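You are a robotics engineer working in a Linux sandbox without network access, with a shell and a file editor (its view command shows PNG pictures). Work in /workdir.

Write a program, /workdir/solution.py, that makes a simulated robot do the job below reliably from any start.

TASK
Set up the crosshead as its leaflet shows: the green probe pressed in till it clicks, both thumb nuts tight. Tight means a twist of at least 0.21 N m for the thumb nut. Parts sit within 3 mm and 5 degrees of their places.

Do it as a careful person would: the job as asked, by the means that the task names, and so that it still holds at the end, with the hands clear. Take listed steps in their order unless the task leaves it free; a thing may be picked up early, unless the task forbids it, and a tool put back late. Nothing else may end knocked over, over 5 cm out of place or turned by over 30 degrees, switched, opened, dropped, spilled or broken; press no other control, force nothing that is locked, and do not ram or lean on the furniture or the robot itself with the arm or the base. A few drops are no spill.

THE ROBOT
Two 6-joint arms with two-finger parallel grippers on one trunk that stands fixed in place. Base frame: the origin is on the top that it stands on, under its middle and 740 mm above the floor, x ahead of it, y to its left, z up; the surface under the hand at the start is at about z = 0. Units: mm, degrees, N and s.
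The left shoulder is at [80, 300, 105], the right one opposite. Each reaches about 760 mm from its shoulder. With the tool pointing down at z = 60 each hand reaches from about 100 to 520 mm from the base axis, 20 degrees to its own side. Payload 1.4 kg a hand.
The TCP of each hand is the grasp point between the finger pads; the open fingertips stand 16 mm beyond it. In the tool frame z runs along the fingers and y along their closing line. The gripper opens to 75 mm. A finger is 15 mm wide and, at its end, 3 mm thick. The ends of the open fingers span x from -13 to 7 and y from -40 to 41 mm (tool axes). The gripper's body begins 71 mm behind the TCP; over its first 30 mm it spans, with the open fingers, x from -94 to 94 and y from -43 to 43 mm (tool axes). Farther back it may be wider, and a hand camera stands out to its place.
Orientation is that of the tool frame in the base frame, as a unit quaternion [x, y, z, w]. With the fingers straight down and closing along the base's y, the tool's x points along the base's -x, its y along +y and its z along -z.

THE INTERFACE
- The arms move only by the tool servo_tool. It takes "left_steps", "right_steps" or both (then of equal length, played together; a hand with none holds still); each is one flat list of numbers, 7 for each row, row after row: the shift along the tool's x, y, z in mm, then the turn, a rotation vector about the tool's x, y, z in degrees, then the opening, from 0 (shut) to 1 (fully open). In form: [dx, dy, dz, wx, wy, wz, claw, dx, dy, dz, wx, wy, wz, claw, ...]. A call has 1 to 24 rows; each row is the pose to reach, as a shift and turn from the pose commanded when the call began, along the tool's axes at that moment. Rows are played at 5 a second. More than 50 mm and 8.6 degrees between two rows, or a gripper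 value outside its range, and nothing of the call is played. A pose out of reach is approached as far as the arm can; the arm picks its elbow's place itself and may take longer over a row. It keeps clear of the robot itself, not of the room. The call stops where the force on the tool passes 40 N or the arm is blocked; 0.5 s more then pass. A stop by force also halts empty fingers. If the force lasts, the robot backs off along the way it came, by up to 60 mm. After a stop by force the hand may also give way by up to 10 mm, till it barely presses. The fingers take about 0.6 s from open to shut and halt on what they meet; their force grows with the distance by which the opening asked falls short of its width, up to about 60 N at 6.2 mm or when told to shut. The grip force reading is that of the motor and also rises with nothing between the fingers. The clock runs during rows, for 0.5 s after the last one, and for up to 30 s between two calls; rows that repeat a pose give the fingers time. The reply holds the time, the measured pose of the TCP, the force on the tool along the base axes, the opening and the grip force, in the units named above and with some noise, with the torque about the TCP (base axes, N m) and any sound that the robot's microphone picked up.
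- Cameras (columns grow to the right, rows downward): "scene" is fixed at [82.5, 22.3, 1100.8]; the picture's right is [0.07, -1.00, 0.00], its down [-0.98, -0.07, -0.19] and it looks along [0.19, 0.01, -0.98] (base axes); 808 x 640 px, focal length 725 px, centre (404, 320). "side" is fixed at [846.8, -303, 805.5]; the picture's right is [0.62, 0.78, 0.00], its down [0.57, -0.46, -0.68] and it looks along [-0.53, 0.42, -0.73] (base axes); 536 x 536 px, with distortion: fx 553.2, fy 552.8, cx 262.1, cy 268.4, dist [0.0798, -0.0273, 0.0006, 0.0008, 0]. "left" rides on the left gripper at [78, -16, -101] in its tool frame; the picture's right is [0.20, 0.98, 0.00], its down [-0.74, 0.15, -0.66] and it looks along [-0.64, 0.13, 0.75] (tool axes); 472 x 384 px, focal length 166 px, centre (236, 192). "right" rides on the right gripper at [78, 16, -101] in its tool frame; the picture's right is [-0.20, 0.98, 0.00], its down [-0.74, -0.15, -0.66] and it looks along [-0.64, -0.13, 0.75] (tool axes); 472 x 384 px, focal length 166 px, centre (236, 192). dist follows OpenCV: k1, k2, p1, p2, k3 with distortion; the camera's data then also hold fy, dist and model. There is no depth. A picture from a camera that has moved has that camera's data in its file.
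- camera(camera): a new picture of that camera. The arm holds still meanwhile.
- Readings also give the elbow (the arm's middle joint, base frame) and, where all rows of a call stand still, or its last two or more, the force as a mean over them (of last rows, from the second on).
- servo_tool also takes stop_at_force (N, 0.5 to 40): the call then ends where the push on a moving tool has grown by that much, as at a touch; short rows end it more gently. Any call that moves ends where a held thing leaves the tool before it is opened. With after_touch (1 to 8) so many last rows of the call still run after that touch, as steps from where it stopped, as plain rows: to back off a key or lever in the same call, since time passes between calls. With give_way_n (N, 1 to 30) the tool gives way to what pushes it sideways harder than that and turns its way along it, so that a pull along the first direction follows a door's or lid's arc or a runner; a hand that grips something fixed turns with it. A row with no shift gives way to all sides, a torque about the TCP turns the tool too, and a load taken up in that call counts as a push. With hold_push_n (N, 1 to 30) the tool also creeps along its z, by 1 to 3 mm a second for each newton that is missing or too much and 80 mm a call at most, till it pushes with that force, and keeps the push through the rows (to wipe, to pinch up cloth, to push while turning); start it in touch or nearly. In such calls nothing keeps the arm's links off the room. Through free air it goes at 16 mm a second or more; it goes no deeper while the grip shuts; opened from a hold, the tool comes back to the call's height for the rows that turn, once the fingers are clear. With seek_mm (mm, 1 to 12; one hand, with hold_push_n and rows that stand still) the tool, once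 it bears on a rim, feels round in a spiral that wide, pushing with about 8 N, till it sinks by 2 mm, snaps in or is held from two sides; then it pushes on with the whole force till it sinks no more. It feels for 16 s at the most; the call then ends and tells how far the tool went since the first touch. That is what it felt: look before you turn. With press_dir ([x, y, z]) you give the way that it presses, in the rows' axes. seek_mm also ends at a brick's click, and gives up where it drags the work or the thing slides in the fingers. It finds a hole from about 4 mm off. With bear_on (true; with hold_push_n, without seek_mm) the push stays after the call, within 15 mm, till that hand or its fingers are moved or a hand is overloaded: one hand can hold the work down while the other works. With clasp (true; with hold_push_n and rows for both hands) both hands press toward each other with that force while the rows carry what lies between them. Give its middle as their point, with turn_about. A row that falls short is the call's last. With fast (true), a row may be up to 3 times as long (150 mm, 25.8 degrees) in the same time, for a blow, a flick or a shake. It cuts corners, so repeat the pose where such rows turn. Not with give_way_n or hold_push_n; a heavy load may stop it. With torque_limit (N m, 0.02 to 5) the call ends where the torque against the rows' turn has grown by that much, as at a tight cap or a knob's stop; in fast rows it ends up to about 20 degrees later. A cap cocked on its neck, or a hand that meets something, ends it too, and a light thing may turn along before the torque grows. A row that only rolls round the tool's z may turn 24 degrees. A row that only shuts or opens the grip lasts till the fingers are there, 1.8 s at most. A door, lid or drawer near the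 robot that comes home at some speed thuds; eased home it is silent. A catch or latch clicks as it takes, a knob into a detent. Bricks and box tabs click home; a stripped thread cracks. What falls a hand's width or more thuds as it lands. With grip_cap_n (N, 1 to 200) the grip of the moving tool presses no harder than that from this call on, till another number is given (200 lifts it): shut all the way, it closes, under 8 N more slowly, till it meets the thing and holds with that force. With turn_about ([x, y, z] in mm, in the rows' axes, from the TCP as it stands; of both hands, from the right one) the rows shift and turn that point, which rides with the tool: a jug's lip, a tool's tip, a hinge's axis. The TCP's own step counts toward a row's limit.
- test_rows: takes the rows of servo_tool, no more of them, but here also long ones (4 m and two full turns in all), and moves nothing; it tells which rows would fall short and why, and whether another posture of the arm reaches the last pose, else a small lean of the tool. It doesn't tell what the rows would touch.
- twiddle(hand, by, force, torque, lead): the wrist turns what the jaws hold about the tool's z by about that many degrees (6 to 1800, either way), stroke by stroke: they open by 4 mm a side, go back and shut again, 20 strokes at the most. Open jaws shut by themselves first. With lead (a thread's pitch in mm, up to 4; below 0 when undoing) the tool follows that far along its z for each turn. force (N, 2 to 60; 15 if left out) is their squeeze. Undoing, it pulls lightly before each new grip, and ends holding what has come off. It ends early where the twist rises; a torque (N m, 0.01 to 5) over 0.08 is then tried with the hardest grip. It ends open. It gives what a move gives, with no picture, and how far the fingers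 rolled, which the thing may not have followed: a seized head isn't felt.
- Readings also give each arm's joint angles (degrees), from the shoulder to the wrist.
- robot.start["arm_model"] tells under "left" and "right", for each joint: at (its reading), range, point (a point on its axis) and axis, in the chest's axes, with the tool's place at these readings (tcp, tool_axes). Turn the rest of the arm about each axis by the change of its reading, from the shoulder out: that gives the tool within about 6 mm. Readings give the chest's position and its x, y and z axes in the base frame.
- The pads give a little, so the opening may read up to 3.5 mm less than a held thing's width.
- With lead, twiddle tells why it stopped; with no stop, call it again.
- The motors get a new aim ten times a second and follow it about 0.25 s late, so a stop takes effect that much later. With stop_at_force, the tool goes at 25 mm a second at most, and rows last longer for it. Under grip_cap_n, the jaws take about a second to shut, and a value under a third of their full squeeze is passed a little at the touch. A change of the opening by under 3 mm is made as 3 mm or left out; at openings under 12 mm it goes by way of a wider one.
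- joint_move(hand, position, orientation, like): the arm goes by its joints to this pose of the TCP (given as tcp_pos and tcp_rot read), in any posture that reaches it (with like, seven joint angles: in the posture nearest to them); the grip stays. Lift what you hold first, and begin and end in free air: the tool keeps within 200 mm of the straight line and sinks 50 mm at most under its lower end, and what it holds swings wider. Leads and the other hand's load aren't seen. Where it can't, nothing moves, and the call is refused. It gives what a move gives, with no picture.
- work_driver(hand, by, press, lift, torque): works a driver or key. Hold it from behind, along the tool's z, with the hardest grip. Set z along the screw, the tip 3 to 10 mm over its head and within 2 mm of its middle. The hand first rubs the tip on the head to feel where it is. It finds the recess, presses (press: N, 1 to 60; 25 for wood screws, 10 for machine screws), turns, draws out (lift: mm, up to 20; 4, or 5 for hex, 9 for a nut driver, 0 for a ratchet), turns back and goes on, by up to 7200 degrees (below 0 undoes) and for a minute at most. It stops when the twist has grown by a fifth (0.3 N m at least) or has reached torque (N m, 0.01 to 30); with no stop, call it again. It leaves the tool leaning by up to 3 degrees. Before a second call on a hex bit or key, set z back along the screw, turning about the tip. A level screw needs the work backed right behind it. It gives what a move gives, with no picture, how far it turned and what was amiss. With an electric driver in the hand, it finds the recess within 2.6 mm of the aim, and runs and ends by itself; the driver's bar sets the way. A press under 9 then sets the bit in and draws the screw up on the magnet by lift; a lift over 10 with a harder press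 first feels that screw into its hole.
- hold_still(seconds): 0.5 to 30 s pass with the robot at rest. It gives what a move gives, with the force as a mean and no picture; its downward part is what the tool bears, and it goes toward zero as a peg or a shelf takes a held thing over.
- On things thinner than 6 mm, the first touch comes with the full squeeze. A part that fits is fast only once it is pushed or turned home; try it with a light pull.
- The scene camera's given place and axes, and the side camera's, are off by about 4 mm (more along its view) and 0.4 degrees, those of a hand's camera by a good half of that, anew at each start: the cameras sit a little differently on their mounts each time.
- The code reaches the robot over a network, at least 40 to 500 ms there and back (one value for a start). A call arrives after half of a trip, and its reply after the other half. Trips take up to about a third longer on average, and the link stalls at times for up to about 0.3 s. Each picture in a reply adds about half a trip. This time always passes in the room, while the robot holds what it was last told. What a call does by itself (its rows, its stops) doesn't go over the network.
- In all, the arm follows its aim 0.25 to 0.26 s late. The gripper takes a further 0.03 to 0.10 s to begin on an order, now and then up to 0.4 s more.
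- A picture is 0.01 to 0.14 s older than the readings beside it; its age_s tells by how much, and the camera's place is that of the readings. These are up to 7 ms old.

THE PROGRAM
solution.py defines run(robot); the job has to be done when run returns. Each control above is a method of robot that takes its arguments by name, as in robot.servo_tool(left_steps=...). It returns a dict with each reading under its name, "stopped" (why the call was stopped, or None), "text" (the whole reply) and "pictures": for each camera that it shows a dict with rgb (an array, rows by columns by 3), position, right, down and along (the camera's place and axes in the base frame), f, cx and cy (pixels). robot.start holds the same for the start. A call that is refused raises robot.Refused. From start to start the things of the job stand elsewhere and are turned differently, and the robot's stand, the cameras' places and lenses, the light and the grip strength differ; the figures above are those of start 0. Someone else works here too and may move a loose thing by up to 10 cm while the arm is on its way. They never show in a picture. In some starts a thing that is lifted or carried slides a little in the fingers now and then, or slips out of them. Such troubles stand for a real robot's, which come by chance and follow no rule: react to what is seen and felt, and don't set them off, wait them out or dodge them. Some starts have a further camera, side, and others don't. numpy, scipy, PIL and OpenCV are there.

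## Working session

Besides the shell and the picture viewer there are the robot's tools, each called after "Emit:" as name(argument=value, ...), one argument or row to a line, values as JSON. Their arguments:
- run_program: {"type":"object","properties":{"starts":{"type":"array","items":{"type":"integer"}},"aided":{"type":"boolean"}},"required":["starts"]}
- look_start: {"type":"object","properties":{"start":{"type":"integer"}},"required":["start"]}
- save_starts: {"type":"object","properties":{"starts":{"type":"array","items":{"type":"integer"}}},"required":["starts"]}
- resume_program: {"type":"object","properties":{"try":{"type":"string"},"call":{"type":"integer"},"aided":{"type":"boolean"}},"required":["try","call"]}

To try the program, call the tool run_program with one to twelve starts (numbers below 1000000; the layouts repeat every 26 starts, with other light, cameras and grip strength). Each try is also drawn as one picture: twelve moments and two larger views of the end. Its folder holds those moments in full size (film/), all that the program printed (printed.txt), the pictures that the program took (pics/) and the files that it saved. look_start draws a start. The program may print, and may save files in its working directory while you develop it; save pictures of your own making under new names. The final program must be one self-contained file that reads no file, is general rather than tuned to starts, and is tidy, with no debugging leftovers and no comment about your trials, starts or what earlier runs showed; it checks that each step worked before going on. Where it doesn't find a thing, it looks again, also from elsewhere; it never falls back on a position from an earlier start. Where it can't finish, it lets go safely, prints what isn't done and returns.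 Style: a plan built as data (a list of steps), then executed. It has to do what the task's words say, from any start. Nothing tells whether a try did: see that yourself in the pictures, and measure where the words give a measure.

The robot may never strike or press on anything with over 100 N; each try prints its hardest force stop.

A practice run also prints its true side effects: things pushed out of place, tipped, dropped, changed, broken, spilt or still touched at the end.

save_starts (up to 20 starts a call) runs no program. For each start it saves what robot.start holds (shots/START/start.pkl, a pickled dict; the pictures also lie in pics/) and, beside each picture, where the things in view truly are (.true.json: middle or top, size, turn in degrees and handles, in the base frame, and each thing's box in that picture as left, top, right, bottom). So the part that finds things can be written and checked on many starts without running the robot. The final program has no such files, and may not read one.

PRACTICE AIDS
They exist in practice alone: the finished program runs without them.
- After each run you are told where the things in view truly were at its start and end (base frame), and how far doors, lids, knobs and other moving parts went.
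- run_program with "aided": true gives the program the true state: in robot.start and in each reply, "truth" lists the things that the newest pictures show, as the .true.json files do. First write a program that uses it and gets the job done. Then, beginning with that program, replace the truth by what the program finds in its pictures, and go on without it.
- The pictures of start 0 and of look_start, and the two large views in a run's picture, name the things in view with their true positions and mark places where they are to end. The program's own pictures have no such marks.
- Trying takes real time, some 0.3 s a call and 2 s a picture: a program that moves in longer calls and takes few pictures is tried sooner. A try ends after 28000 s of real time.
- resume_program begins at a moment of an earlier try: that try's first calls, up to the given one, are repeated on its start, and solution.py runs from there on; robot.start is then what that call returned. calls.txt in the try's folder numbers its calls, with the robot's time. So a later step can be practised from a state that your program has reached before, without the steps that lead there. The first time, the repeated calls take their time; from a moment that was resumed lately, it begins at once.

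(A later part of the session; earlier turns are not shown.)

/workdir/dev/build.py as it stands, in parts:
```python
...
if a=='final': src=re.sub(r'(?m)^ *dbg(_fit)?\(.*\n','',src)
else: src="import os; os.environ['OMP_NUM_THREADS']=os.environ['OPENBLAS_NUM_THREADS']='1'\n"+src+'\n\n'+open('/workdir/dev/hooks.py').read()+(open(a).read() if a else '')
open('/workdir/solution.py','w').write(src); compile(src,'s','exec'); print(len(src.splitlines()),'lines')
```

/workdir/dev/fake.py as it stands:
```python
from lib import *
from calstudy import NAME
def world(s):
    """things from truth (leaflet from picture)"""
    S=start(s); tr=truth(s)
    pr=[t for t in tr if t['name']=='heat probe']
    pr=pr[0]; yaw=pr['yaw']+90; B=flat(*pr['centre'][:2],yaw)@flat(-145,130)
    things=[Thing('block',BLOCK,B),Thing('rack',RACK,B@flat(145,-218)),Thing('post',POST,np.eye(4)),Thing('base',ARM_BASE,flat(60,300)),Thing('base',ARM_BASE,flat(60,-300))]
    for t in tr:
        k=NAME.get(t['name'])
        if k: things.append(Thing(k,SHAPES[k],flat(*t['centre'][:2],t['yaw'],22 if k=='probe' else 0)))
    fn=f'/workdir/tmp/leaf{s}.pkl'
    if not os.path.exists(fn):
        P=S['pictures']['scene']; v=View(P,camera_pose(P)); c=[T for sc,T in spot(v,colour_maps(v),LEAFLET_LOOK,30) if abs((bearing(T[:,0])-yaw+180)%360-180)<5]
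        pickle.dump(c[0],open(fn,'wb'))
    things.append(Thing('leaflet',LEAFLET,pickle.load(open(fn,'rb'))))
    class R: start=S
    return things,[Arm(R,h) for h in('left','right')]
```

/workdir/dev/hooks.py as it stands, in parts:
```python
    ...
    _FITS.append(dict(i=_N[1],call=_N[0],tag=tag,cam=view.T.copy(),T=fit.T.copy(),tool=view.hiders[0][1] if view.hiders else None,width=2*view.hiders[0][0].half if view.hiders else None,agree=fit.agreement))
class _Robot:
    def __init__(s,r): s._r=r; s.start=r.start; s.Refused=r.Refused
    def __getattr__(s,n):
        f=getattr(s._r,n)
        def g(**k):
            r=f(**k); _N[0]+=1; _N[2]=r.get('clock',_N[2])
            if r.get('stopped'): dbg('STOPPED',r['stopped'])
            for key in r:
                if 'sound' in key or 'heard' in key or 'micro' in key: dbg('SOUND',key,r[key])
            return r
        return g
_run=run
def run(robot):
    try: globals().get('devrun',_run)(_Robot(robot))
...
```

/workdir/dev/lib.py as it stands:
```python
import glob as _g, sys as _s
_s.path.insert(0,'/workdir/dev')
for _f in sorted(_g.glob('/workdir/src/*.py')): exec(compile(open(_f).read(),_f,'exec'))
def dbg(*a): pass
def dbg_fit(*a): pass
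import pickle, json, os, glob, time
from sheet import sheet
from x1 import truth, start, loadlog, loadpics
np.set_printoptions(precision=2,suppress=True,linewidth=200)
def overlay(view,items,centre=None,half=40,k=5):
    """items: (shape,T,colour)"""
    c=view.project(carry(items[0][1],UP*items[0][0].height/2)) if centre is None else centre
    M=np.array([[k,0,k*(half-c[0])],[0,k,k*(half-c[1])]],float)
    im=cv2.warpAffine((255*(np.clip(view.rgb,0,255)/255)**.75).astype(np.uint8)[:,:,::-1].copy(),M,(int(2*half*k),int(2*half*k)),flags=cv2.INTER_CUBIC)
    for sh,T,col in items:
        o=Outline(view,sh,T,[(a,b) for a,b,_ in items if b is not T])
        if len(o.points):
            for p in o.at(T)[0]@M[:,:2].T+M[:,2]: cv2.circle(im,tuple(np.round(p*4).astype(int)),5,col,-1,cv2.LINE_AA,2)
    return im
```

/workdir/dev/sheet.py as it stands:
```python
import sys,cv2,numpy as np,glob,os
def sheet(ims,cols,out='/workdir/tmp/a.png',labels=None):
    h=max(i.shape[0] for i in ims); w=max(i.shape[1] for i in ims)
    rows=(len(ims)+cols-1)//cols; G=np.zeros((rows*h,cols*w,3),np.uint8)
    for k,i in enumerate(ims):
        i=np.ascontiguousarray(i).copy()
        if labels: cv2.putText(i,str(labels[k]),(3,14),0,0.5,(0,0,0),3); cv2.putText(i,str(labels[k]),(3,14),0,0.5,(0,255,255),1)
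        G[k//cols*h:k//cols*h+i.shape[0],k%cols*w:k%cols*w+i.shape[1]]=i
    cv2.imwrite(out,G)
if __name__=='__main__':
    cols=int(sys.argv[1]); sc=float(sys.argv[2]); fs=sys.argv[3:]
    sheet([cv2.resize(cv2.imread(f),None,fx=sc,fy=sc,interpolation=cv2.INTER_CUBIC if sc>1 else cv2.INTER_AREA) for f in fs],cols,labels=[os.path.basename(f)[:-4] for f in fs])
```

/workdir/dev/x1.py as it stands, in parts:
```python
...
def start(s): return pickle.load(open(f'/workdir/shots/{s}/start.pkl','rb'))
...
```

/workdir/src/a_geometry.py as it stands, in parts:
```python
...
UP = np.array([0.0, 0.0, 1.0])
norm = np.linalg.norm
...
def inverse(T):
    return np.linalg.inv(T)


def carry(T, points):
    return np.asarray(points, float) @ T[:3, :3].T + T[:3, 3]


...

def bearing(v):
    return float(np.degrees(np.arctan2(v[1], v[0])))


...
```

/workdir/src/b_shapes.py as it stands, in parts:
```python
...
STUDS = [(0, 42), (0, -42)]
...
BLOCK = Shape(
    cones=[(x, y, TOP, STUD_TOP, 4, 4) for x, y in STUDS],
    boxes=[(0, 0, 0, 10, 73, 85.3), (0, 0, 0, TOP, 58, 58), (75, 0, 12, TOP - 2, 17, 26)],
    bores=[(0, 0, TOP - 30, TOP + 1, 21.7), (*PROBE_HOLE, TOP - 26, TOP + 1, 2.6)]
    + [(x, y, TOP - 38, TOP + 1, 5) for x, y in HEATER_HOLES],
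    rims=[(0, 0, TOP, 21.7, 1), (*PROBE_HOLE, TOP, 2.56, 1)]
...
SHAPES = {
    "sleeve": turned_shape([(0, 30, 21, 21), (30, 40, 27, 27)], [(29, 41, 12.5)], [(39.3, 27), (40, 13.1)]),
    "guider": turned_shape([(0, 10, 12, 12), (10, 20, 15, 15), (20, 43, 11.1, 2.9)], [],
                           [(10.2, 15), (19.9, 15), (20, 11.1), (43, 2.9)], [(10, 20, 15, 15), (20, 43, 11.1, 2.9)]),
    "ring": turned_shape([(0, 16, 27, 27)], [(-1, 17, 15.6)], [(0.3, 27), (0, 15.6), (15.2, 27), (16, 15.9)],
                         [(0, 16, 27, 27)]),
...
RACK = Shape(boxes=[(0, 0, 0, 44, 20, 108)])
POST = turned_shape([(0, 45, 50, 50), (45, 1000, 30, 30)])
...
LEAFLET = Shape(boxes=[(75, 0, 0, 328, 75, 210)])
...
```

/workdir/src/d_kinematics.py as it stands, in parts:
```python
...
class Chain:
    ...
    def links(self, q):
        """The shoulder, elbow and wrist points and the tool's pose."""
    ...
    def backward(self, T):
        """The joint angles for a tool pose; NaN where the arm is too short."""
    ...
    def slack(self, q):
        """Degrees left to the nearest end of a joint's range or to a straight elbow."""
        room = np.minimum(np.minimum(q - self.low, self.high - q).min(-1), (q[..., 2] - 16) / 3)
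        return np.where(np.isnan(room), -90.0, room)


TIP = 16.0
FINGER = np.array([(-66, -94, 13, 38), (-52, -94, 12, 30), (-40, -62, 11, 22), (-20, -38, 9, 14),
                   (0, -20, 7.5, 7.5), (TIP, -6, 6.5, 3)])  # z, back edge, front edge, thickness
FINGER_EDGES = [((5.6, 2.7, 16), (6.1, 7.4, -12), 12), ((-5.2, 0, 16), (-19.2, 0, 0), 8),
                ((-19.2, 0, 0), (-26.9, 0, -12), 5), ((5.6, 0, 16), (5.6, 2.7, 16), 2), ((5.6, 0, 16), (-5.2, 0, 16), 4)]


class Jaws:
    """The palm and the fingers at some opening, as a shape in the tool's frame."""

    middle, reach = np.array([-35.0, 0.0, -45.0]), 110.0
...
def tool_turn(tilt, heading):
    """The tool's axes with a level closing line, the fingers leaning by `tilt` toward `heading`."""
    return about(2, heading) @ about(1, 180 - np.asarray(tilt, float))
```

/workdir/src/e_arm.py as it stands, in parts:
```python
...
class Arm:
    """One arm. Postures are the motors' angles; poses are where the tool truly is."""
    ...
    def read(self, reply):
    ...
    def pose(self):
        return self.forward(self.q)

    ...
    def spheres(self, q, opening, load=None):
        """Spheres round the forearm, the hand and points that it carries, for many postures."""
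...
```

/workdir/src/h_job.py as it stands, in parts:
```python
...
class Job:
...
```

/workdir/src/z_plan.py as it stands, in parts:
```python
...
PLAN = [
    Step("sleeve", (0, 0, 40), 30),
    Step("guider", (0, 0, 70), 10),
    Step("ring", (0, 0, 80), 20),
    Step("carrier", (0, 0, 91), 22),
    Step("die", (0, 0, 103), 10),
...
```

```bash
cd /workdir/dev; cat > t9.py <<'E'
from lib import *
import re,collections
D=pickle.load(open('../runs/014_start0/tr.pkl','rb'))
class R: start=start(0)
arms={h:Arm(R,h) for h in('left','right')}
why=collections.Counter()
free=[];blk=[]
for side,bear,z,tilt,roll,q,txt in D:
    m=re.search(r'\(row (\d+): ([^;]*); short by ([\d.]+) mm and ([\d.]+)',txt)
    if m:
        i=int(m[1])-1; why[m[2]]+=1
        if 'body' in m[2] or 'meet' in m[2]:
            blk.append((side,q[i],float(m[3]),i,bear,z,tilt,roll))
        free+=[(side,x) for x in q[:max(i-1,0)]]
    else: free+=[(side,x) for x in q]
print(why,len(free),len(blk))
pickle.dump((free,blk),open('../tmp/self.pkl','wb'))
for side,q,sh,i,bear,z,tilt,roll in blk[:70]:
    a=arms[side]; s,e,w,T=a.chain.links(q); sp=a.spheres(q,75)[:-5]
    d=e-s; t=np.clip((sp[:,:3]-s)@d/(d@d),0,1); du=norm(sp[:,:3]-s-t[:,None]*d,axis=1)-sp[:,3]
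    b=a.chain.base*(1,1,0); t2=np.clip(sp[:,2]/105,0,1); db=norm(sp[:,:3]-b-t2[:,None]*105*UP,axis=1)-sp[:,3]
    print(side[0],i,'sh%.0f b%.0f z%.0f t%.0f ro%.0f r%.0f'%(sh,bear,z,tilt,roll,norm(T[:2,3]-b[:2])),'upper %.0f(%d,t%.2f) base %.0f(%d z%.0f)'%(du.min(),du.argmin(),t[du.argmin()],db.min(),db.argmin(),sp[db.argmin(),2]),q.round())
E
python t9.py
```

```text
Counter({"the arm would meet the robot's body": 380, 'joint 6 at its end (1 is at the shoulder)': 1}) 7409 380
l 18 sh5 b30 z28 t35 ro33 r120 upper 27(8,t0.00) base 45(8 z103) [ -6. -57. 158.  58. 119.  52.]
l 12 sh9 b-44 z37 t27 ro12 r180 upper 37(11,t0.00) base 54(11 z97) [ 47. -36. 151.  39.  97.  13.]
l 20 sh4 b41 z92 t19 ro-38 r100 upper 37(11,t0.18) base 53(11 z167) [-46. -47. 139.  74.  77. -41.]
l 20 sh11 b21 z32 t2 ro25 r100 upper 28(11,t0.07) base 37(11 z133) [-27. -31. 148.  60.  91.  18.]
l 0 sh31 b-92 z60 t38 ro-35 r300 upper 151(11,t0.00) base 171(11 z97) [ 82. -10. 133.  28.  64. -38.]
l 22 sh12 b-21 z85 t6 ro34 r80 upper 35(83,t0.00) base 51(93 z121) [ 13. -42. 140.  77.  93.  26.]
l 19 sh4 b-13 z67 t24 ro40 r110 upper 37(103,t0.00) base 52(103 z115) [ 24. -49. 146.  68. 108.  48.]
l 17 sh10 b99 z39 t19 ro23 r130 upper 31(11,t0.00) base 41(11 z114) [-96. -42. 150.  54.  98.  24.]
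l 16 sh8 b-77 z68 t16 ro-54 r140 upper 58(104,t0.00) base 77(104 z118) [ 76. -34. 140.  64.  77. -54.]
l 16 sh4 b66 z66 t14 ro86 r140 upper 51(103,t0.00) base 70(103 z116) [-67. -30. 139.  70. 104.  85.]
l 0 sh35 b-101 z168 t30 ro-39 r300 upper 173(11,t0.36) base 211(11 z223) [ 95.  -7. 102.  62.  70. -41.]
l 16 sh10 b57 z42 t36 ro-35 r140 upper 27(11,t0.00) base 36(11 z83) [-79. -51. 155.  54.  60. -51.]
l 19 sh9 b-34 z37 t4 ro-52 r110 upper 41(104,t0.00) base 50(11 z136) [ 45. -32. 147.  62.  87. -41.]
l 14 sh9 b85 z90 t22 ro4 r160 upper 36(11,t0.08) base 52(11 z159) [-85. -38. 138.  58.  92.   5.]
l 11 sh11 b68 z45 t35 ro10 r190 upper 39(11,t0.00) base 55(11 z88) [-64. -43. 154.  35.  98.  12.]
l 14 sh6 b101 z33 t37 ro-71 r160 upper 70(104,t0.00) base 84(104 z76) [-124.  -23.  145.   61.   53.  -95.]
l 18 sh5 b-21 z77 t13 ro66 r120 upper 37(103,t0.00) base 56(103 z127) [ 18. -37. 139.  72. 101.  63.]
l 0 sh116 b-108 z33 t5 ro41 r300 upper 198(11,t0.29) base 229(11 z131) [104.  13. 110.  52.  93.  37.]
l 12 sh10 b98 z19 t11 ro-6 r180 upper 39(11,t0.00) base 59(11 z108) [-97. -17. 142.  43.  89.  -5.]
l 22 sh9 b-2 z69 t5 ro29 r80 upper 36(11,t0.21) base 53(103 z120) [ -5. -40. 143.  73.  92.  21.]
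l 20 sh6 b84 z125 t7 ro-63 r100 upper 43(44,t0.00) base 62(64 z132) [-74. -37. 129.  84.  84. -53.]
l 14 sh9 b79 z26 t29 ro-67 r160 upper 72(104,t0.00) base 85(104 z72) [-95. -27. 148.  55.  61. -81.]
l 21 sh7 b5 z17 t-10 ro55 r90 upper 43(8,t0.00) base 49(103 z67) [-29. -21. 149.  60.  85.  30.]
l 18 sh11 b105 z121 t27 ro-24 r120 upper 34(11,t0.20) base 55(11 z181) [-115.  -49.  134.   72.   75.  -31.]
l 16 sh5 b17 z47 t17 ro20 r140 upper 32(11,t0.00) base 44(11 z125) [-16. -37. 147.  54.  96.  20.]
l 20 sh12 b-71 z80 t-5 ro-21 r100 upper 21(11,t0.28) base 65(11 z191) [ 79. -24. 135.  74.  91. -13.]
l 14 sh6 b82 z39 t40 ro-75 r160 upper 70(104,t0.00) base 85(104 z80) [-109.  -19.  143.   66.   51. -105.]
l 17 sh10 b38 z30 t18 ro23 r130 upper 31(11,t0.00) base 41(11 z108) [-37. -40. 151.  52.  97.  24.]
l 0 sh66 b-90 z102 t17 ro98 r300 upper 198(97,t0.34) base 234(99 z162) [ 91.   7. 101.  74. 107.  99.]
l 18 sh6 b34 z80 t11 ro-35 r120 upper 36(11,t0.17) base 55(11 z169) [-31. -36. 138.  68.  84. -32.]
l 0 sh235 b109 z57 t38 ro-33 r300 upper 148(11,t0.00) base 168(11 z94) [-117.  -11.  134.   26.   66.  -35.]
l 16 sh9 b91 z40 t6 ro54 r140 upper 64(103,t0.00) base 83(103 z91) [-99. -26. 143.  58.  94.  46.]
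l 21 sh7 b16 z133 t16 ro-6 r90 upper 29(11,t0.37) base 81(11 z213) [-16. -46. 130.  81.  88.  -6.]
l 17 sh10 b-17 z46 t28 ro65 r130 upper 39(103,t0.00) base 56(103 z92) [ 34. -37. 147.  65. 117.  81.]
l 15 sh8 b87 z46 t21 ro65 r150 upper 60(103,t0.00) base 78(103 z94) [-80. -31. 144.  60. 110.  71.]
l 16 sh11 b7 z59 t-1 ro-9 r140 upper 34(11,t0.16) base 61(11 z165) [ -5. -18. 135.  64.  90.  -7.]
l 14 sh11 b-68 z62 t39 ro-33 r160 upper 28(11,t0.00) base 44(11 z96) [ 47. -48. 151.  52.  59. -47.]
l 22 sh12 b43 z98 t10 ro-34 r80 upper 26(11,t0.30) base 53(84 z122) [-38. -45. 137.  79.  85. -29.]
l 21 sh8 b64 z106 t-9 ro43 r90 upper 41(53,t0.00) base 61(53 z106) [-82. -25. 131.  83.  86.  24.]
l 16 sh10 b48 z49 t4 ro6 r140 upper 32(11,t0.10) base 52(11 z150) [-49. -21. 139.  59.  90.   5.]
l 16 sh9 b-23 z70 t22 ro16 r140 upper 30(11,t0.03) base 41(11 z138) [ 26. -43. 144.  57.  97.  17.]
l 0 sh15 b-80 z30 t9 ro-52 r300 upper 187(11,t0.21) base 213(11 z123) [ 83.  11. 114.  50.  83. -49.]
l 17 sh4 b-59 z55 t-5 ro-29 r130 upper 37(11,t0.18) base 65(11 z167) [ 68. -16. 135.  66.  92. -20.]
l 12 sh6 b4 z37 t42 ro-27 r180 upper 40(11,t0.00) base 47(11 z65) [-22. -47. 158.  37.  62. -37.]
l 12 sh9 b77 z60 t35 ro14 r180 upper 36(11,t0.00) base 53(11 z103) [-70. -46. 151.  42. 102.  18.]
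l 17 sh12 b74 z56 t35 ro-64 r130 upper 36(104,t0.00) base 53(104 z99) [-102.  -35.  146.   71.   55.  -92.]
l 0 sh13 b-89 z122 t5 ro66 r300 upper 202(103,t0.38) base 244(103 z173) [84.  8. 96. 74. 94. 61.]
l 13 sh8 b106 z61 t25 ro-29 r170 upper 34(11,t0.00) base 50(11 z125) [-112.  -35.  144.   51.   76.  -32.]
l 11 sh10 b6 z25 t22 ro3 r190 upper 39(11,t0.00) base 58(11 z95) [ -6. -27. 148.  37.  91.   3.]
l 20 sh5 b38 z56 t13 ro23 r100 upper 29(11,t0.11) base 38(11 z142) [-39. -43. 146.  65.  95.  21.]
l 12 sh12 b-60 z52 t43 ro14 r180 upper 37(11,t0.00) base 48(11 z78) [ 71. -56. 158.  37. 107.  18.]
l 12 sh9 b47 z61 t22 ro5 r180 upper 37(11,t0.00) base 55(11 z131) [-46. -32. 142.  48.  92.   5.]
l 16 sh10 b-66 z49 t1 ro-76 r140 upper 53(104,t0.00) base 73(104 z100) [ 82. -25. 141.  63.  90. -61.]
l 13 sh12 b1 z59 t20 ro-25 r170 upper 34(11,t0.00) base 50(11 z132) [ -4. -32. 142.  51.  81. -26.]
l 17 sh6 b13 z34 t9 ro-39 r130 upper 31(11,t0.02) base 43(11 z127) [ -8. -30. 146.  56.  85. -34.]
l 17 sh10 b-16 z61 t42 ro-48 r130 upper 40(6,t0.00) base 53(104 z101) [-21. -44. 149.  69.  48. -82.]
l 0 sh111 b-107 z99 t39 ro92 r300 upper 190(95,t0.48) base 236(101 z152) [121.  12.  99.  81. 128. 110.]
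l 18 sh12 b23 z42 t4 ro87 r120 upper 32(103,t0.00) base 50(103 z93) [-38. -33. 146.  66.  93.  72.]
l 14 sh5 b-79 z13 t24 ro-35 r160 upper 40(11,t0.00) base 51(11 z79) [ 72. -34. 154.  41.  74. -39.]
l 17 sh9 b-76 z24 t1 ro56 r130 upper 62(103,t0.00) base 75(103 z75) [ 64. -22. 146.  56.  90.  43.]
l 14 sh9 b81 z30 t30 ro-71 r160 upper 71(104,t0.00) base 85(104 z76) [-97. -25. 146.  57.  60. -86.]
l 15 sh13 b-28 z39 t2 ro-17 r150 upper 32(11,t0.08) base 52(11 z141) [ 31. -17. 138.  56.  89. -14.]
l 17 sh7 b94 z36 t27 ro32 r130 upper 46(11,t0.00) base 57(11 z97) [-83. -48. 153.  54. 108.  39.]
l 0 sh21 b-91 z46 t22 ro-74 r300 upper 207(104,t0.05) base 227(104 z94) [ 87.   6. 116.  54.  68. -77.]
l 8 sh11 b56 z40 t39 ro-19 r220 upper 58(11,t0.00) base 73(11 z75) [-64. -35. 154.  26.  73. -22.]
l 0 sh98 b-109 z54 t28 ro17 r300 upper 154(11,t0.00) base 174(11 z112) [111.  -6. 128.  31.  99.  18.]
l 0 sh11 b-85 z51 t13 ro-10 r300 upper 151(11,t0.19) base 177(11 z136) [ 85.   6. 115.  47.  88.  -9.]
l 15 sh5 b55 z22 t40 ro20 r150 upper 44(13,t0.00) base 42(11 z54) [-37. -60. 164.  43. 113.  30.]
l 22 sh10 b-50 z74 t3 ro19 r80 upper 24(11,t0.24) base 53(11 z175) [ 44. -38. 141.  74.  91.  13.]
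l 20 sh8 b6 z39 t-4 ro-51 r100 upper 33(11,t0.13) base 47(11 z148) [ 12. -27. 145.  64.  92. -33.]
```

```bash
cd /workdir/dev; cat > t10.py <<'E'
from lib import *
free,blk=pickle.load(open('../tmp/self.pkl','rb'))
class R: start=start(0)
arms={h:Arm(R,h) for h in('left','right')}
def feats(side,q):
    a=arms[side]; s,e,w,T=a.chain.links(q); return s,e,w,T,a.chain.base,a.chain.sign
B=[b for b in blk if b[3]>0]
print('row0 blocked',[(b[0][0],int(b[4]),int(b[2])) for b in blk if b[3]==0])
# shoulder in tool frame (mirrored for right)
rows=[]
for side,q,sh,i,bear,z,tilt,roll in B:
    s,e,w,T,b,sg=feats(side,q); p=carry(inverse(T),b)*(1,sg,1); rows.append((*p,sh,bear*-sg,z,tilt,roll*sg,q[1],q[2]))
rows=np.array(rows); print(arms['left'].chain.sign)
from scipy.optimize import minimize
def prep(L):
    out=[]
    for side,q in L:
        s,e,w,T,b,sg=feats(side,q); I=inverse(T)
        out.append(np.array([carry(I,p)*(1,sg,1) for p in (b*(1,1,0),b,s,e)]))
    return np.array(out)
F=prep(free); K=prep([(b[0],b[1]) for b in B]); sh=np.array([b[2] for b in B])
def seg(p,a,b):
    d=b-a; t=np.clip(((p-a)*d).sum(-1)/(d*d).sum(-1),0,1); return norm(p-a-t[:,None]*d,axis=-1)
def gap(x,P):
    g=[]
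    for c in x[:-2].reshape(-1,4):
        g+= [seg(c[:3],P[:,0],P[:,1])-c[3]-x[-1], seg(c[:3],P[:,2],P[:,3])-c[3]-x[-2]]
    return np.min(g,0)
def loss(x): return np.mean(np.maximum(gap(x,K)+sh-4,0)**2)*3+np.mean(np.maximum(-gap(x,F),0)**2)*10+(x[-2]-35)**2*.01
for x0 in ([74,16,-105,28, -10,70,-86,30, -10,-70,-86,30, 35,50],[74,16,-105,28, -10,70,-86,30, -10,-70,-86,30, -44,0,-120,40,35,50]):
    r=minimize(loss,np.array(x0,float),method='BFGS'); x=r.x
    print(x[:-2].reshape(-1,4),x[-2:],r.fun); g=gap(x,K); print('blk pct',np.percentile(g+sh,[0,10,50,90,95,99,100]),'free',np.percentile(gap(x,F),[0,.1,1,5]))
    for i in np.argsort(-(g+sh))[:8]: print(g[i]+sh[i],rows[i])
E
python t10.py
```

```text
row0 blocked [('l', -91, 31), ('l', -101, 35), ('l', -107, 116), ('l', -89, 66), ('l', 108, 235), ('l', -79, 15), ('l', -89, 13), ('l', -107, 111), ('l', -91, 21), ('l', -108, 98), ('l', -84, 11), ('l', -102, 69), ('l', -91, 51), ('l', -74, 7), ('l', -92, 60), ('l', -99, 90), ('l', -93, 41), ('l', -102, 46), ('l', -93, 31), ('l', -109, 83), ('l', -98, 72), ('l', -106, 101), ('l', -102, 89), ('l', -84, 97), ('l', -99, 13), ('l', -108, 56), ('l', -99, 85), ('l', -83, 32), ('l', -84, 60), ('l', -98, 29), ('r', 85, 28), ('r', 77, 8), ('r', 99, 93), ('r', 99, 45), ('r', 108, 124), ('r', 104, 79), ('r', 86, 9), ('r', 93, 60), ('r', 102, 86), ('r', 98, 72), ('r', -107, 256), ('r', 87, 54), ('r', 102, 62), ('r', 99, 93), ('r', 101, 86), ('r', 95, 76), ('r', 103, 99), ('r', 91, 65), ('r', 92, 61), ('r', 89, 9), ('r', 109, 91)]
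-1.0
[[  94.56   21.9  -145.95   36.72]
 [ -17.77   39.65  -69.09   62.57]
 [ -19.62  -34.37  -72.8    66.75]] [35.   27.98] 165.12183751760958
blk pct [-39.88 -22.79  -5.88   7.05   9.14  17.84  79.66] free [-33.64 -24.65 -10.92  -0.4 ]
79.66175462011235 [212.04 157.7  -36.04   8.   -76.47  45.57  -6.4   37.34  13.26 109.57]
78.516908239503 [287.76  53.95 -58.38   6.   -81.96  34.11  -2.5   10.72  18.86 104.  ]
20.17596939198515 [  54.72 -102.2  -154.81   10.    -35.21   12.77   36.36  -36.95  -39.    158.71]
18.035922937380164 [ 138.95   -8.8  -225.49   11.    -77.17   17.07   38.97   -2.02  -25.28  155.43]
17.347315769393134 [118.35 -28.08 -74.31  13.    11.28 131.79  43.18 -11.57 -61.69 139.66]
15.38747966561894 [  66.88  113.45 -121.      8.    -76.24   25.09   25.76   45.16  -33.57  151.02]
15.188491514278965 [101.62 -62.5  -34.12   5.    55.67  73.45   1.44 -31.39 -26.33 136.2 ]
14.92142327363841 [  50.49 -101.88 -156.45    6.     89.47   12.77   37.99  -36.82  -39.96  159.49]
[[  94.56   21.9  -145.95   36.72]
 [ -17.77   39.65  -69.09   62.57]
 [ -19.62  -34.37  -72.8    66.75]
 [ -44.      0.   -120.     40.  ]] [35.   27.98] 165.12183751846334
blk pct [-39.88 -22.79  -5.88   7.05   9.14  17.84  79.66] free [-33.64 -24.65 -10.92  -0.4 ]
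79.6617627060123 [212.04 157.7  -36.04   8.   -76.47  45.57  -6.4   37.34  13.26 109.57]
78.51691269201979 [287.76  53.95 -58.38   6.   -81.96  34.11  -2.5   10.72  18.86 104.  ]
20.175935933377495 [  54.72 -102.2  -154.81   10.    -35.21   12.77   36.36  -36.95  -39.    158.71]
18.035938536591978 [ 138.95   -8.8  -225.49   11.    -77.17   17.07   38.97   -2.02  -25.28  155.43]
17.34730672228556 [118.35 -28.08 -74.31  13.    11.28 131.79  43.18 -11.57 -61.69 139.66]
15.387493735104798 [  66.88  113.45 -121.      8.    -76.24   25.09   25.76   45.16  -33.57  151.02]
15.18851234625128 [101.62 -62.5  -34.12   5.    55.67  73.45   1.44 -31.39 -26.33 136.2 ]
14.921385281360777 [  50.49 -101.88 -156.45    6.     89.47   12.77   37.99  -36.82  -39.96  159.49]
```

```bash
cd /workdir/dev; cat > t10.py <<'E'
from lib import *
free,blk=pickle.load(open('../tmp/self.pkl','rb'))
class R: start=start(0)
arms={h:Arm(R,h) for h in('left','right')}
B=[b for b in blk if not(b[3]==0 and (b[2]>35 or b[4]*arms[b[0]].chain.sign<0))]
from scipy.optimize import minimize
def prep(L):
    out=[]
    for side,q in L:
        a=arms[side]; s,e,w,T=a.chain.links(q); b=a.chain.base; sg=a.chain.sign; I=inverse(T)
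        out.append(np.array([carry(I,p)*(1,-sg,1) for p in (b*(1,1,0),b,s,e,(0,0,0),(0,0,900))]))
    return np.array(out)
F=prep(free); K=prep([(b[0],b[1]) for b in B]); sh=np.array([b[2] for b in B])
def seg(p,a,b):
    d=b-a; t=np.clip(((p-a)*d).sum(-1)/(d*d).sum(-1),0,1); return norm(p-a-t[:,None]*d,axis=-1)
def gap(x,P,all=False):
    g=[]
    for c in x[:-3].reshape(-1,4):
        g+= [seg(c[:3],P[:,0],P[:,1])-c[3]-x[-2], seg(c[:3],P[:,2],P[:,3])-c[3]-x[-3], seg(c[:3],P[:,4],P[:,5])-c[3]-x[-1]]
    return np.array(g) if all else np.min(g,0)
def loss(x): return np.mean(np.maximum(gap(x,K)+sh-4,0)**2)*3+np.mean(np.maximum(-gap(x,F),0)**2)*10+(x[-3]-35)**2*.01
for x0 in ([74,-16,-105,36, -10,40,-70,50, -10,-40,-70,50, 35,50,40],[74,-16,-105,36, -10,40,-70,50, -10,-40,-70,50, -70,0,-70,40,35,50,40],[74,-16,-105,36, -10,0,-70,90,35,50,40]):
    r=minimize(loss,np.array(x0,float),method='BFGS'); x=r.x
    print(x[:-3].reshape(-1,4),x[-3:],r.fun); g=gap(x,K); print('blk pct',np.percentile(g+sh,[0,10,50,90,95,99,100]),'free',np.percentile(gap(x,F),[0,.1,1,5]))
    for i in np.argsort(-(g+sh))[:6]: print(g[i]+sh[i],gap(x,K,1)[:,i].argmin(),B[i][0],np.array(B[i][2:]))
E
python t10.py
```

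```text
[[  81.02  -18.08 -139.99   39.94]
 [ -21.21   35.27  -70.92   67.05]
 [ -29.69  -17.19  -83.45   85.04]] [35.02 36.71 -2.46] 83.3540975238232
blk pct [-40.02 -22.42  -2.2    8.5   11.9   17.16  24.29] free [-52.52 -26.94 -12.2    2.13]
24.29007519507418 1 left [ 11.     5.   -77.17  17.07  38.97   2.02]
21.640082695732765 4 left [ 10.    13.   -35.21  12.77  36.36  36.95]
20.93343891512332 8 left [ 15.     0.   -79.96  30.13   8.8  -52.21]
17.451075363478367 8 left [ 32.     0.   -83.84  33.86   8.49 -50.25]
16.764347956371168 8 right [ 8.    4.   76.47 45.57 -6.4  37.34]
16.743584161090737 1 right [ 10.     6.   -70.31  26.76  35.56  19.46]
[[  81.48  -18.07 -140.07   39.71]
 [ -19.52   36.8   -71.07   65.13]
 [ -26.61  -26.9   -75.98   75.68]
 [ -83.14    3.66  -86.33   45.54]] [35.   33.75 -0.97] 81.33920415235256
blk pct [-34.   -21.63  -2.05   7.99  11.63  19.99  24.26] free [-54.16 -25.58 -11.79   2.  ]
24.25805155572686 1 left [ 11.     5.   -77.17  17.07  38.97   2.02]
23.625258476226495 8 left [ 15.     0.   -79.96  30.13   8.8  -52.21]
21.819458143288443 4 left [ 10.    13.   -35.21  12.77  36.36  36.95]
20.40704662062897 8 left [ 32.     0.   -83.84  33.86   8.49 -50.25]
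19.446953556247596 8 right [ 8.    4.   76.47 45.57 -6.4  37.34]
16.72199056388842 1 right [ 10.     6.   -70.31  26.76  35.56  19.46]
[[  78.86  -17.96 -139.6    41.23]
 [ -36.68   -2.98  -83.41   98.79]] [35.   30.3  -8.73] 100.95951039736018
blk pct [-54.43 -23.92  -2.37  10.16  13.27  17.74  24.36] free [-46.12 -28.58 -14.17   2.09]
24.361682239319514 1 left [ 11.     5.   -77.17  17.07  38.97   2.02]
19.875877488457355 5 left [ 15.     0.   -79.96  30.13   8.8  -52.21]
19.732962547018396 5 right [28.    0.   85.9  24.99  3.09  9.07]
17.769142948363715 5 right [ 8.    4.   76.47 45.57 -6.4  37.34]
17.695550100153604 4 right [  6.    15.   -75.5   39.09   9.81 -62.67]
17.545492367776937 2 left [  7.     0.   -74.26  29.04  27.44  53.52]
```

```bash
cd /workdir/dev; cat > t11.py <<'E'
from lib import *
from fake import world
class R: start=start(0)
a=Arm(R,'left')
print(a.chain.low,a.chain.high)
for r in range(180,520,30):
    out=[]
    for tilt in (-3,0,3,6,10,15):
        zs=np.arange(100,300.,1)
        ok=np.ones(len(zs),bool)
        for h in (0,):
            q=a.chain.backward(pose(tool_turn(tilt,h),np.c_[0*zs+60+r,0*zs+300,zs])); ok&=a.chain.slack(q)>0
        q=a.chain.backward(pose(tool_turn(0,90),np.c_[0*zs+60+r,0*zs+300,zs])); ok2=a.chain.slack(q)>0
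        out.append(zs[ok].max() if ok.any() else 0)
    print(r,out,zs[ok2].max() if ok2.any() else 0)
for s in range(26):
    try: th,arms=world(s)
    except Exception as e: print(s,'x'); continue
    B=th[0].T
    print(s,B[:2,3],'%.0f'%bearing(B[:,0]),[[int(norm((carry(B,(*p,0))-x.chain.base)[:2])) for p in STUDS] for x in arms],'nearest',sorted((int(min(norm((t.place-x.chain.base)[:2]) for x in arms)),t.kind) for t in th if t.kind in SHAPES)[:2])
E
python t11.py
```

```text
[-148.  -88.    2.  -88.    2. -118.] [173. 118. 175.  88. 178. 118.]
180 [np.float64(167.0), np.float64(176.0), np.float64(185.0), np.float64(195.0), np.float64(208.0), np.float64(225.0)] 167.0
210 [np.float64(169.0), np.float64(179.0), np.float64(190.0), np.float64(200.0), np.float64(214.0), np.float64(233.0)] 174.0
240 [np.float64(168.0), np.float64(179.0), np.float64(190.0), np.float64(202.0), np.float64(217.0), np.float64(237.0)] 179.0
270 [np.float64(163.0), np.float64(175.0), np.float64(188.0), np.float64(200.0), np.float64(217.0), np.float64(239.0)] 180.0
300 [np.float64(154.0), np.float64(168.0), np.float64(182.0), np.float64(195.0), np.float64(213.0), np.float64(236.0)] 177.0
330 [np.float64(142.0), np.float64(157.0), np.float64(172.0), np.float64(187.0), np.float64(206.0), np.float64(230.0)] 171.0
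360 [np.float64(124.0), np.float64(141.0), np.float64(158.0), np.float64(174.0), np.float64(195.0), np.float64(221.0)] 162.0
390 [np.float64(101.0), np.float64(120.0), np.float64(138.0), np.float64(156.0), np.float64(179.0), np.float64(207.0)] 148.0
420 [0, 0, np.float64(112.0), np.float64(132.0), np.float64(158.0), np.float64(188.0)] 129.0
450 [0, 0, 0, np.float64(100.0), np.float64(129.0), np.float64(163.0)] 104.0
480 [0, 0, 0, 0, 0, np.float64(128.0)] 0
510 [0, 0, 0, 0, 0, 0] 0
0 [325. 125.] 0 [[296, 342], [536, 465]] nearest [(181, 'die'), (184, 'nut')]
1 [325. 125.] 0 [[296, 342], [536, 465]] nearest [(134, 'guider'), (215, 'nut')]
2 [325. 125.] 0 [[296, 342], [536, 465]] nearest [(138, 'collar'), (147, 'carrier')]
3 [325.  75.] 0 [[322, 376], [494, 425]] nearest [(152, 'collar'), (187, 'guider')]
4 [ 325. -175.] 0 [[507, 580], [313, 277]] nearest [(118, 'heater'), (173, 'sleeve')]
5 [318.39 212.45] -45 [[293, 256], [613, 534]] nearest [(116, 'nut'), (144, 'nut')]
6 [ 353.55 -176.61] 45 [[518, 600], [305, 336]] nearest [(208, 'plate'), (221, 'guider')]
7 [318.39 212.45] -45 [[293, 256], [613, 534]] nearest [(142, 'ring'), (173, 'plate')]
8 [325. 225.] 0 [[267, 289], [625, 550]] nearest [(107, 'collar'), (156, 'guider')]
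9 [325. 125.] 0 [[296, 342], [536, 465]] nearest [(107, 'guider'), (143, 'carrier')]
10 [ 353.55 -176.61] 45 [[518, 600], [305, 336]] nearest [(190, 'guider'), (206, 'plate')]
11 [ 325. -175.] 0 [[507, 580], [313, 277]] nearest [(191, 'heater'), (202, 'die')]
12 x
13 [375.  25.] 90 [[387, 450], [424, 482]] nearest [(186, 'carrier'), (225, 'sleeve')]
14 [ 353.55 -176.61] 45 [[518, 600], [305, 336]] nearest [(146, 'plate'), (240, 'carrier')]
15 [325. 125.] 0 [[296, 342], [536, 465]] nearest [(166, 'guider'), (224, 'heater')]
16 [325. 125.] 0 [[296, 342], [536, 465]] nearest [(177, 'carrier'), (213, 'sleeve')]
17 [325. 225.] 0 [[267, 289], [625, 550]] nearest [(119, 'die'), (277, 'heater')]
18 [ 325. -175.] 0 [[507, 580], [313, 277]] nearest [(145, 'plate'), (172, 'heater')]
19 [325. 225.] 0 [[267, 289], [625, 550]] nearest [(134, 'carrier'), (322, 'collar')]
20 [ 353.55 -176.61] 45 [[518, 600], [305, 336]] nearest [(179, 'die'), (195, 'sleeve')]
21 [ 325. -175.] 0 [[507, 580], [313, 277]] nearest [(162, 'collar'), (223, 'sleeve')]
22 [325. 125.] 0 [[296, 342], [536, 465]] nearest [(167, 'collar'), (201, 'nut')]
23 x
24 [325. 225.] 0 [[267, 289], [625, 550]] nearest [(145, 'ring'), (154, 'carrier')]
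25 [325. 225.] 0 [[267, 289], [625, 550]] nearest [(155, 'carrier'), (222, 'heater')]
```

```bash
cd /workdir; python - <<'E'
import re
p='dev/hooks.py'; s=open(p).read()
s=s.replace("""            for key in r:
                if 'sound' in key or 'heard' in key or 'micro' in key: dbg('SOUND',key,r[key])
""","""            for key in r:
                if key not in _KEYS and key not in s.start and 'mean force' not in key and n!='test_rows': dbg('KEY',n,key,str(r[key])[:200])
""").replace("class _Robot:","_KEYS={'stopped','text','pictures','truth'}\nclass _Robot:")
s=s.replace("_run=run\n","""import sys as _sys, types as _ty
def _named(robot): return dict(SHAPES,BLOCK=BLOCK,RACK=RACK,POST=POST,LEAFLET=LEAFLET,robot=robot)
def _mod(): m=_ty.ModuleType(__name__); m.__dict__.update(globals()); _sys.modules[__name__]=m
def _dump(job,name):
    _mod(); ids={id(v):k for k,v in _named(job.robot).items()}
    ids.update({id(a.reply):'reply' for a in job.arms})
    class P(_pk.Pickler):
        def persistent_id(s,o): return ids.get(id(o))
    P(open('state_%s.pkl'%name,'wb')).dump((job,_N[0])); dbg('STATE',name,'call',_N[0])
def _load(robot,path):
    _mod(); d=_named(robot); d['reply']=robot.start
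    class U(_pk.Unpickler):
        def persistent_load(s,k): return d[k]
    job,_N[0]=U(open(path,'rb')).load(); return job
_perform=Job.perform
def _perf(job,step):
    _dump(job,PLAN.index(step)); return _perform(job,step)
Job.perform=_perf
_run=run
""")
open(p,'w').write(s)

p='src/d_kinematics.py'; s=open(p).read()
s=s.replace('''        return np.where(np.isnan(room), -90.0, room)
''','''        return np.where(np.isnan(room), -90.0, room)

    def self_gap(self, q):
        """Roughly how far the hand keeps from where the robot would halt it for its own body."""
        shoulder, elbow, _, T = self.links(q)
        gaps = []
        for x, y, z, radius in ((80, 18 * self.sign, -138, 41), (-34, 0, -82, 97)):
            centre = (T @ (x, y, z, 1))[..., :3]
            gaps += [to_segment(centre, shoulder, elbow) - radius - 35,
                     to_segment(centre, self.base * (1, 1, 0), self.base) - radius - 33,
                     norm(centre[..., :2], axis=-1) - radius]
        return np.min(gaps, 0)
''')
open(p,'w').write(s)
p='src/a_geometry.py'; s=open(p).read()
s=s.replace('''def bearing(v):''','''def to_segment(points, a, b):
    share = np.clip(((points - a) * (b - a)).sum(-1) / ((b - a) ** 2).sum(-1), 0, 1)
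    return norm(points - a - share[..., None] * (b - a), axis=-1)


def bearing(v):''')
open(p,'w').write(s)
E
cd dev; cat > t12.py <<'E'
from lib import *
free,blk=pickle.load(open('../tmp/self.pkl','rb'))
class R: start=start(0)
arms={h:Arm(R,h) for h in('left','right')}
B=[b for b in blk if not(b[3]==0 and (b[2]>35 or b[4]*arms[b[0]].chain.sign<0))]
g=np.array([arms[b[0]].chain.self_gap(b[1])+b[2] for b in B]); print(np.percentile(g,[0,5,25,50,75,90,95,99,100]))
g=np.array([arms[s].chain.self_gap(q) for s,q in free]); print(np.percentile(g,[0,.1,1,5,10]))
for q in ([-130.0,-20,80,80,90,0],[0,26,76,79,90,0]): print(arms['left'].chain.self_gap(np.array(q)))
E
python t12.py
```

```text
[-59.09 -31.6  -12.84  -3.33   1.78   9.68  12.98  17.13  25.37]
[-50.12 -32.39 -15.     1.24   9.41]
74.36010140366486
79.0617946250272
```

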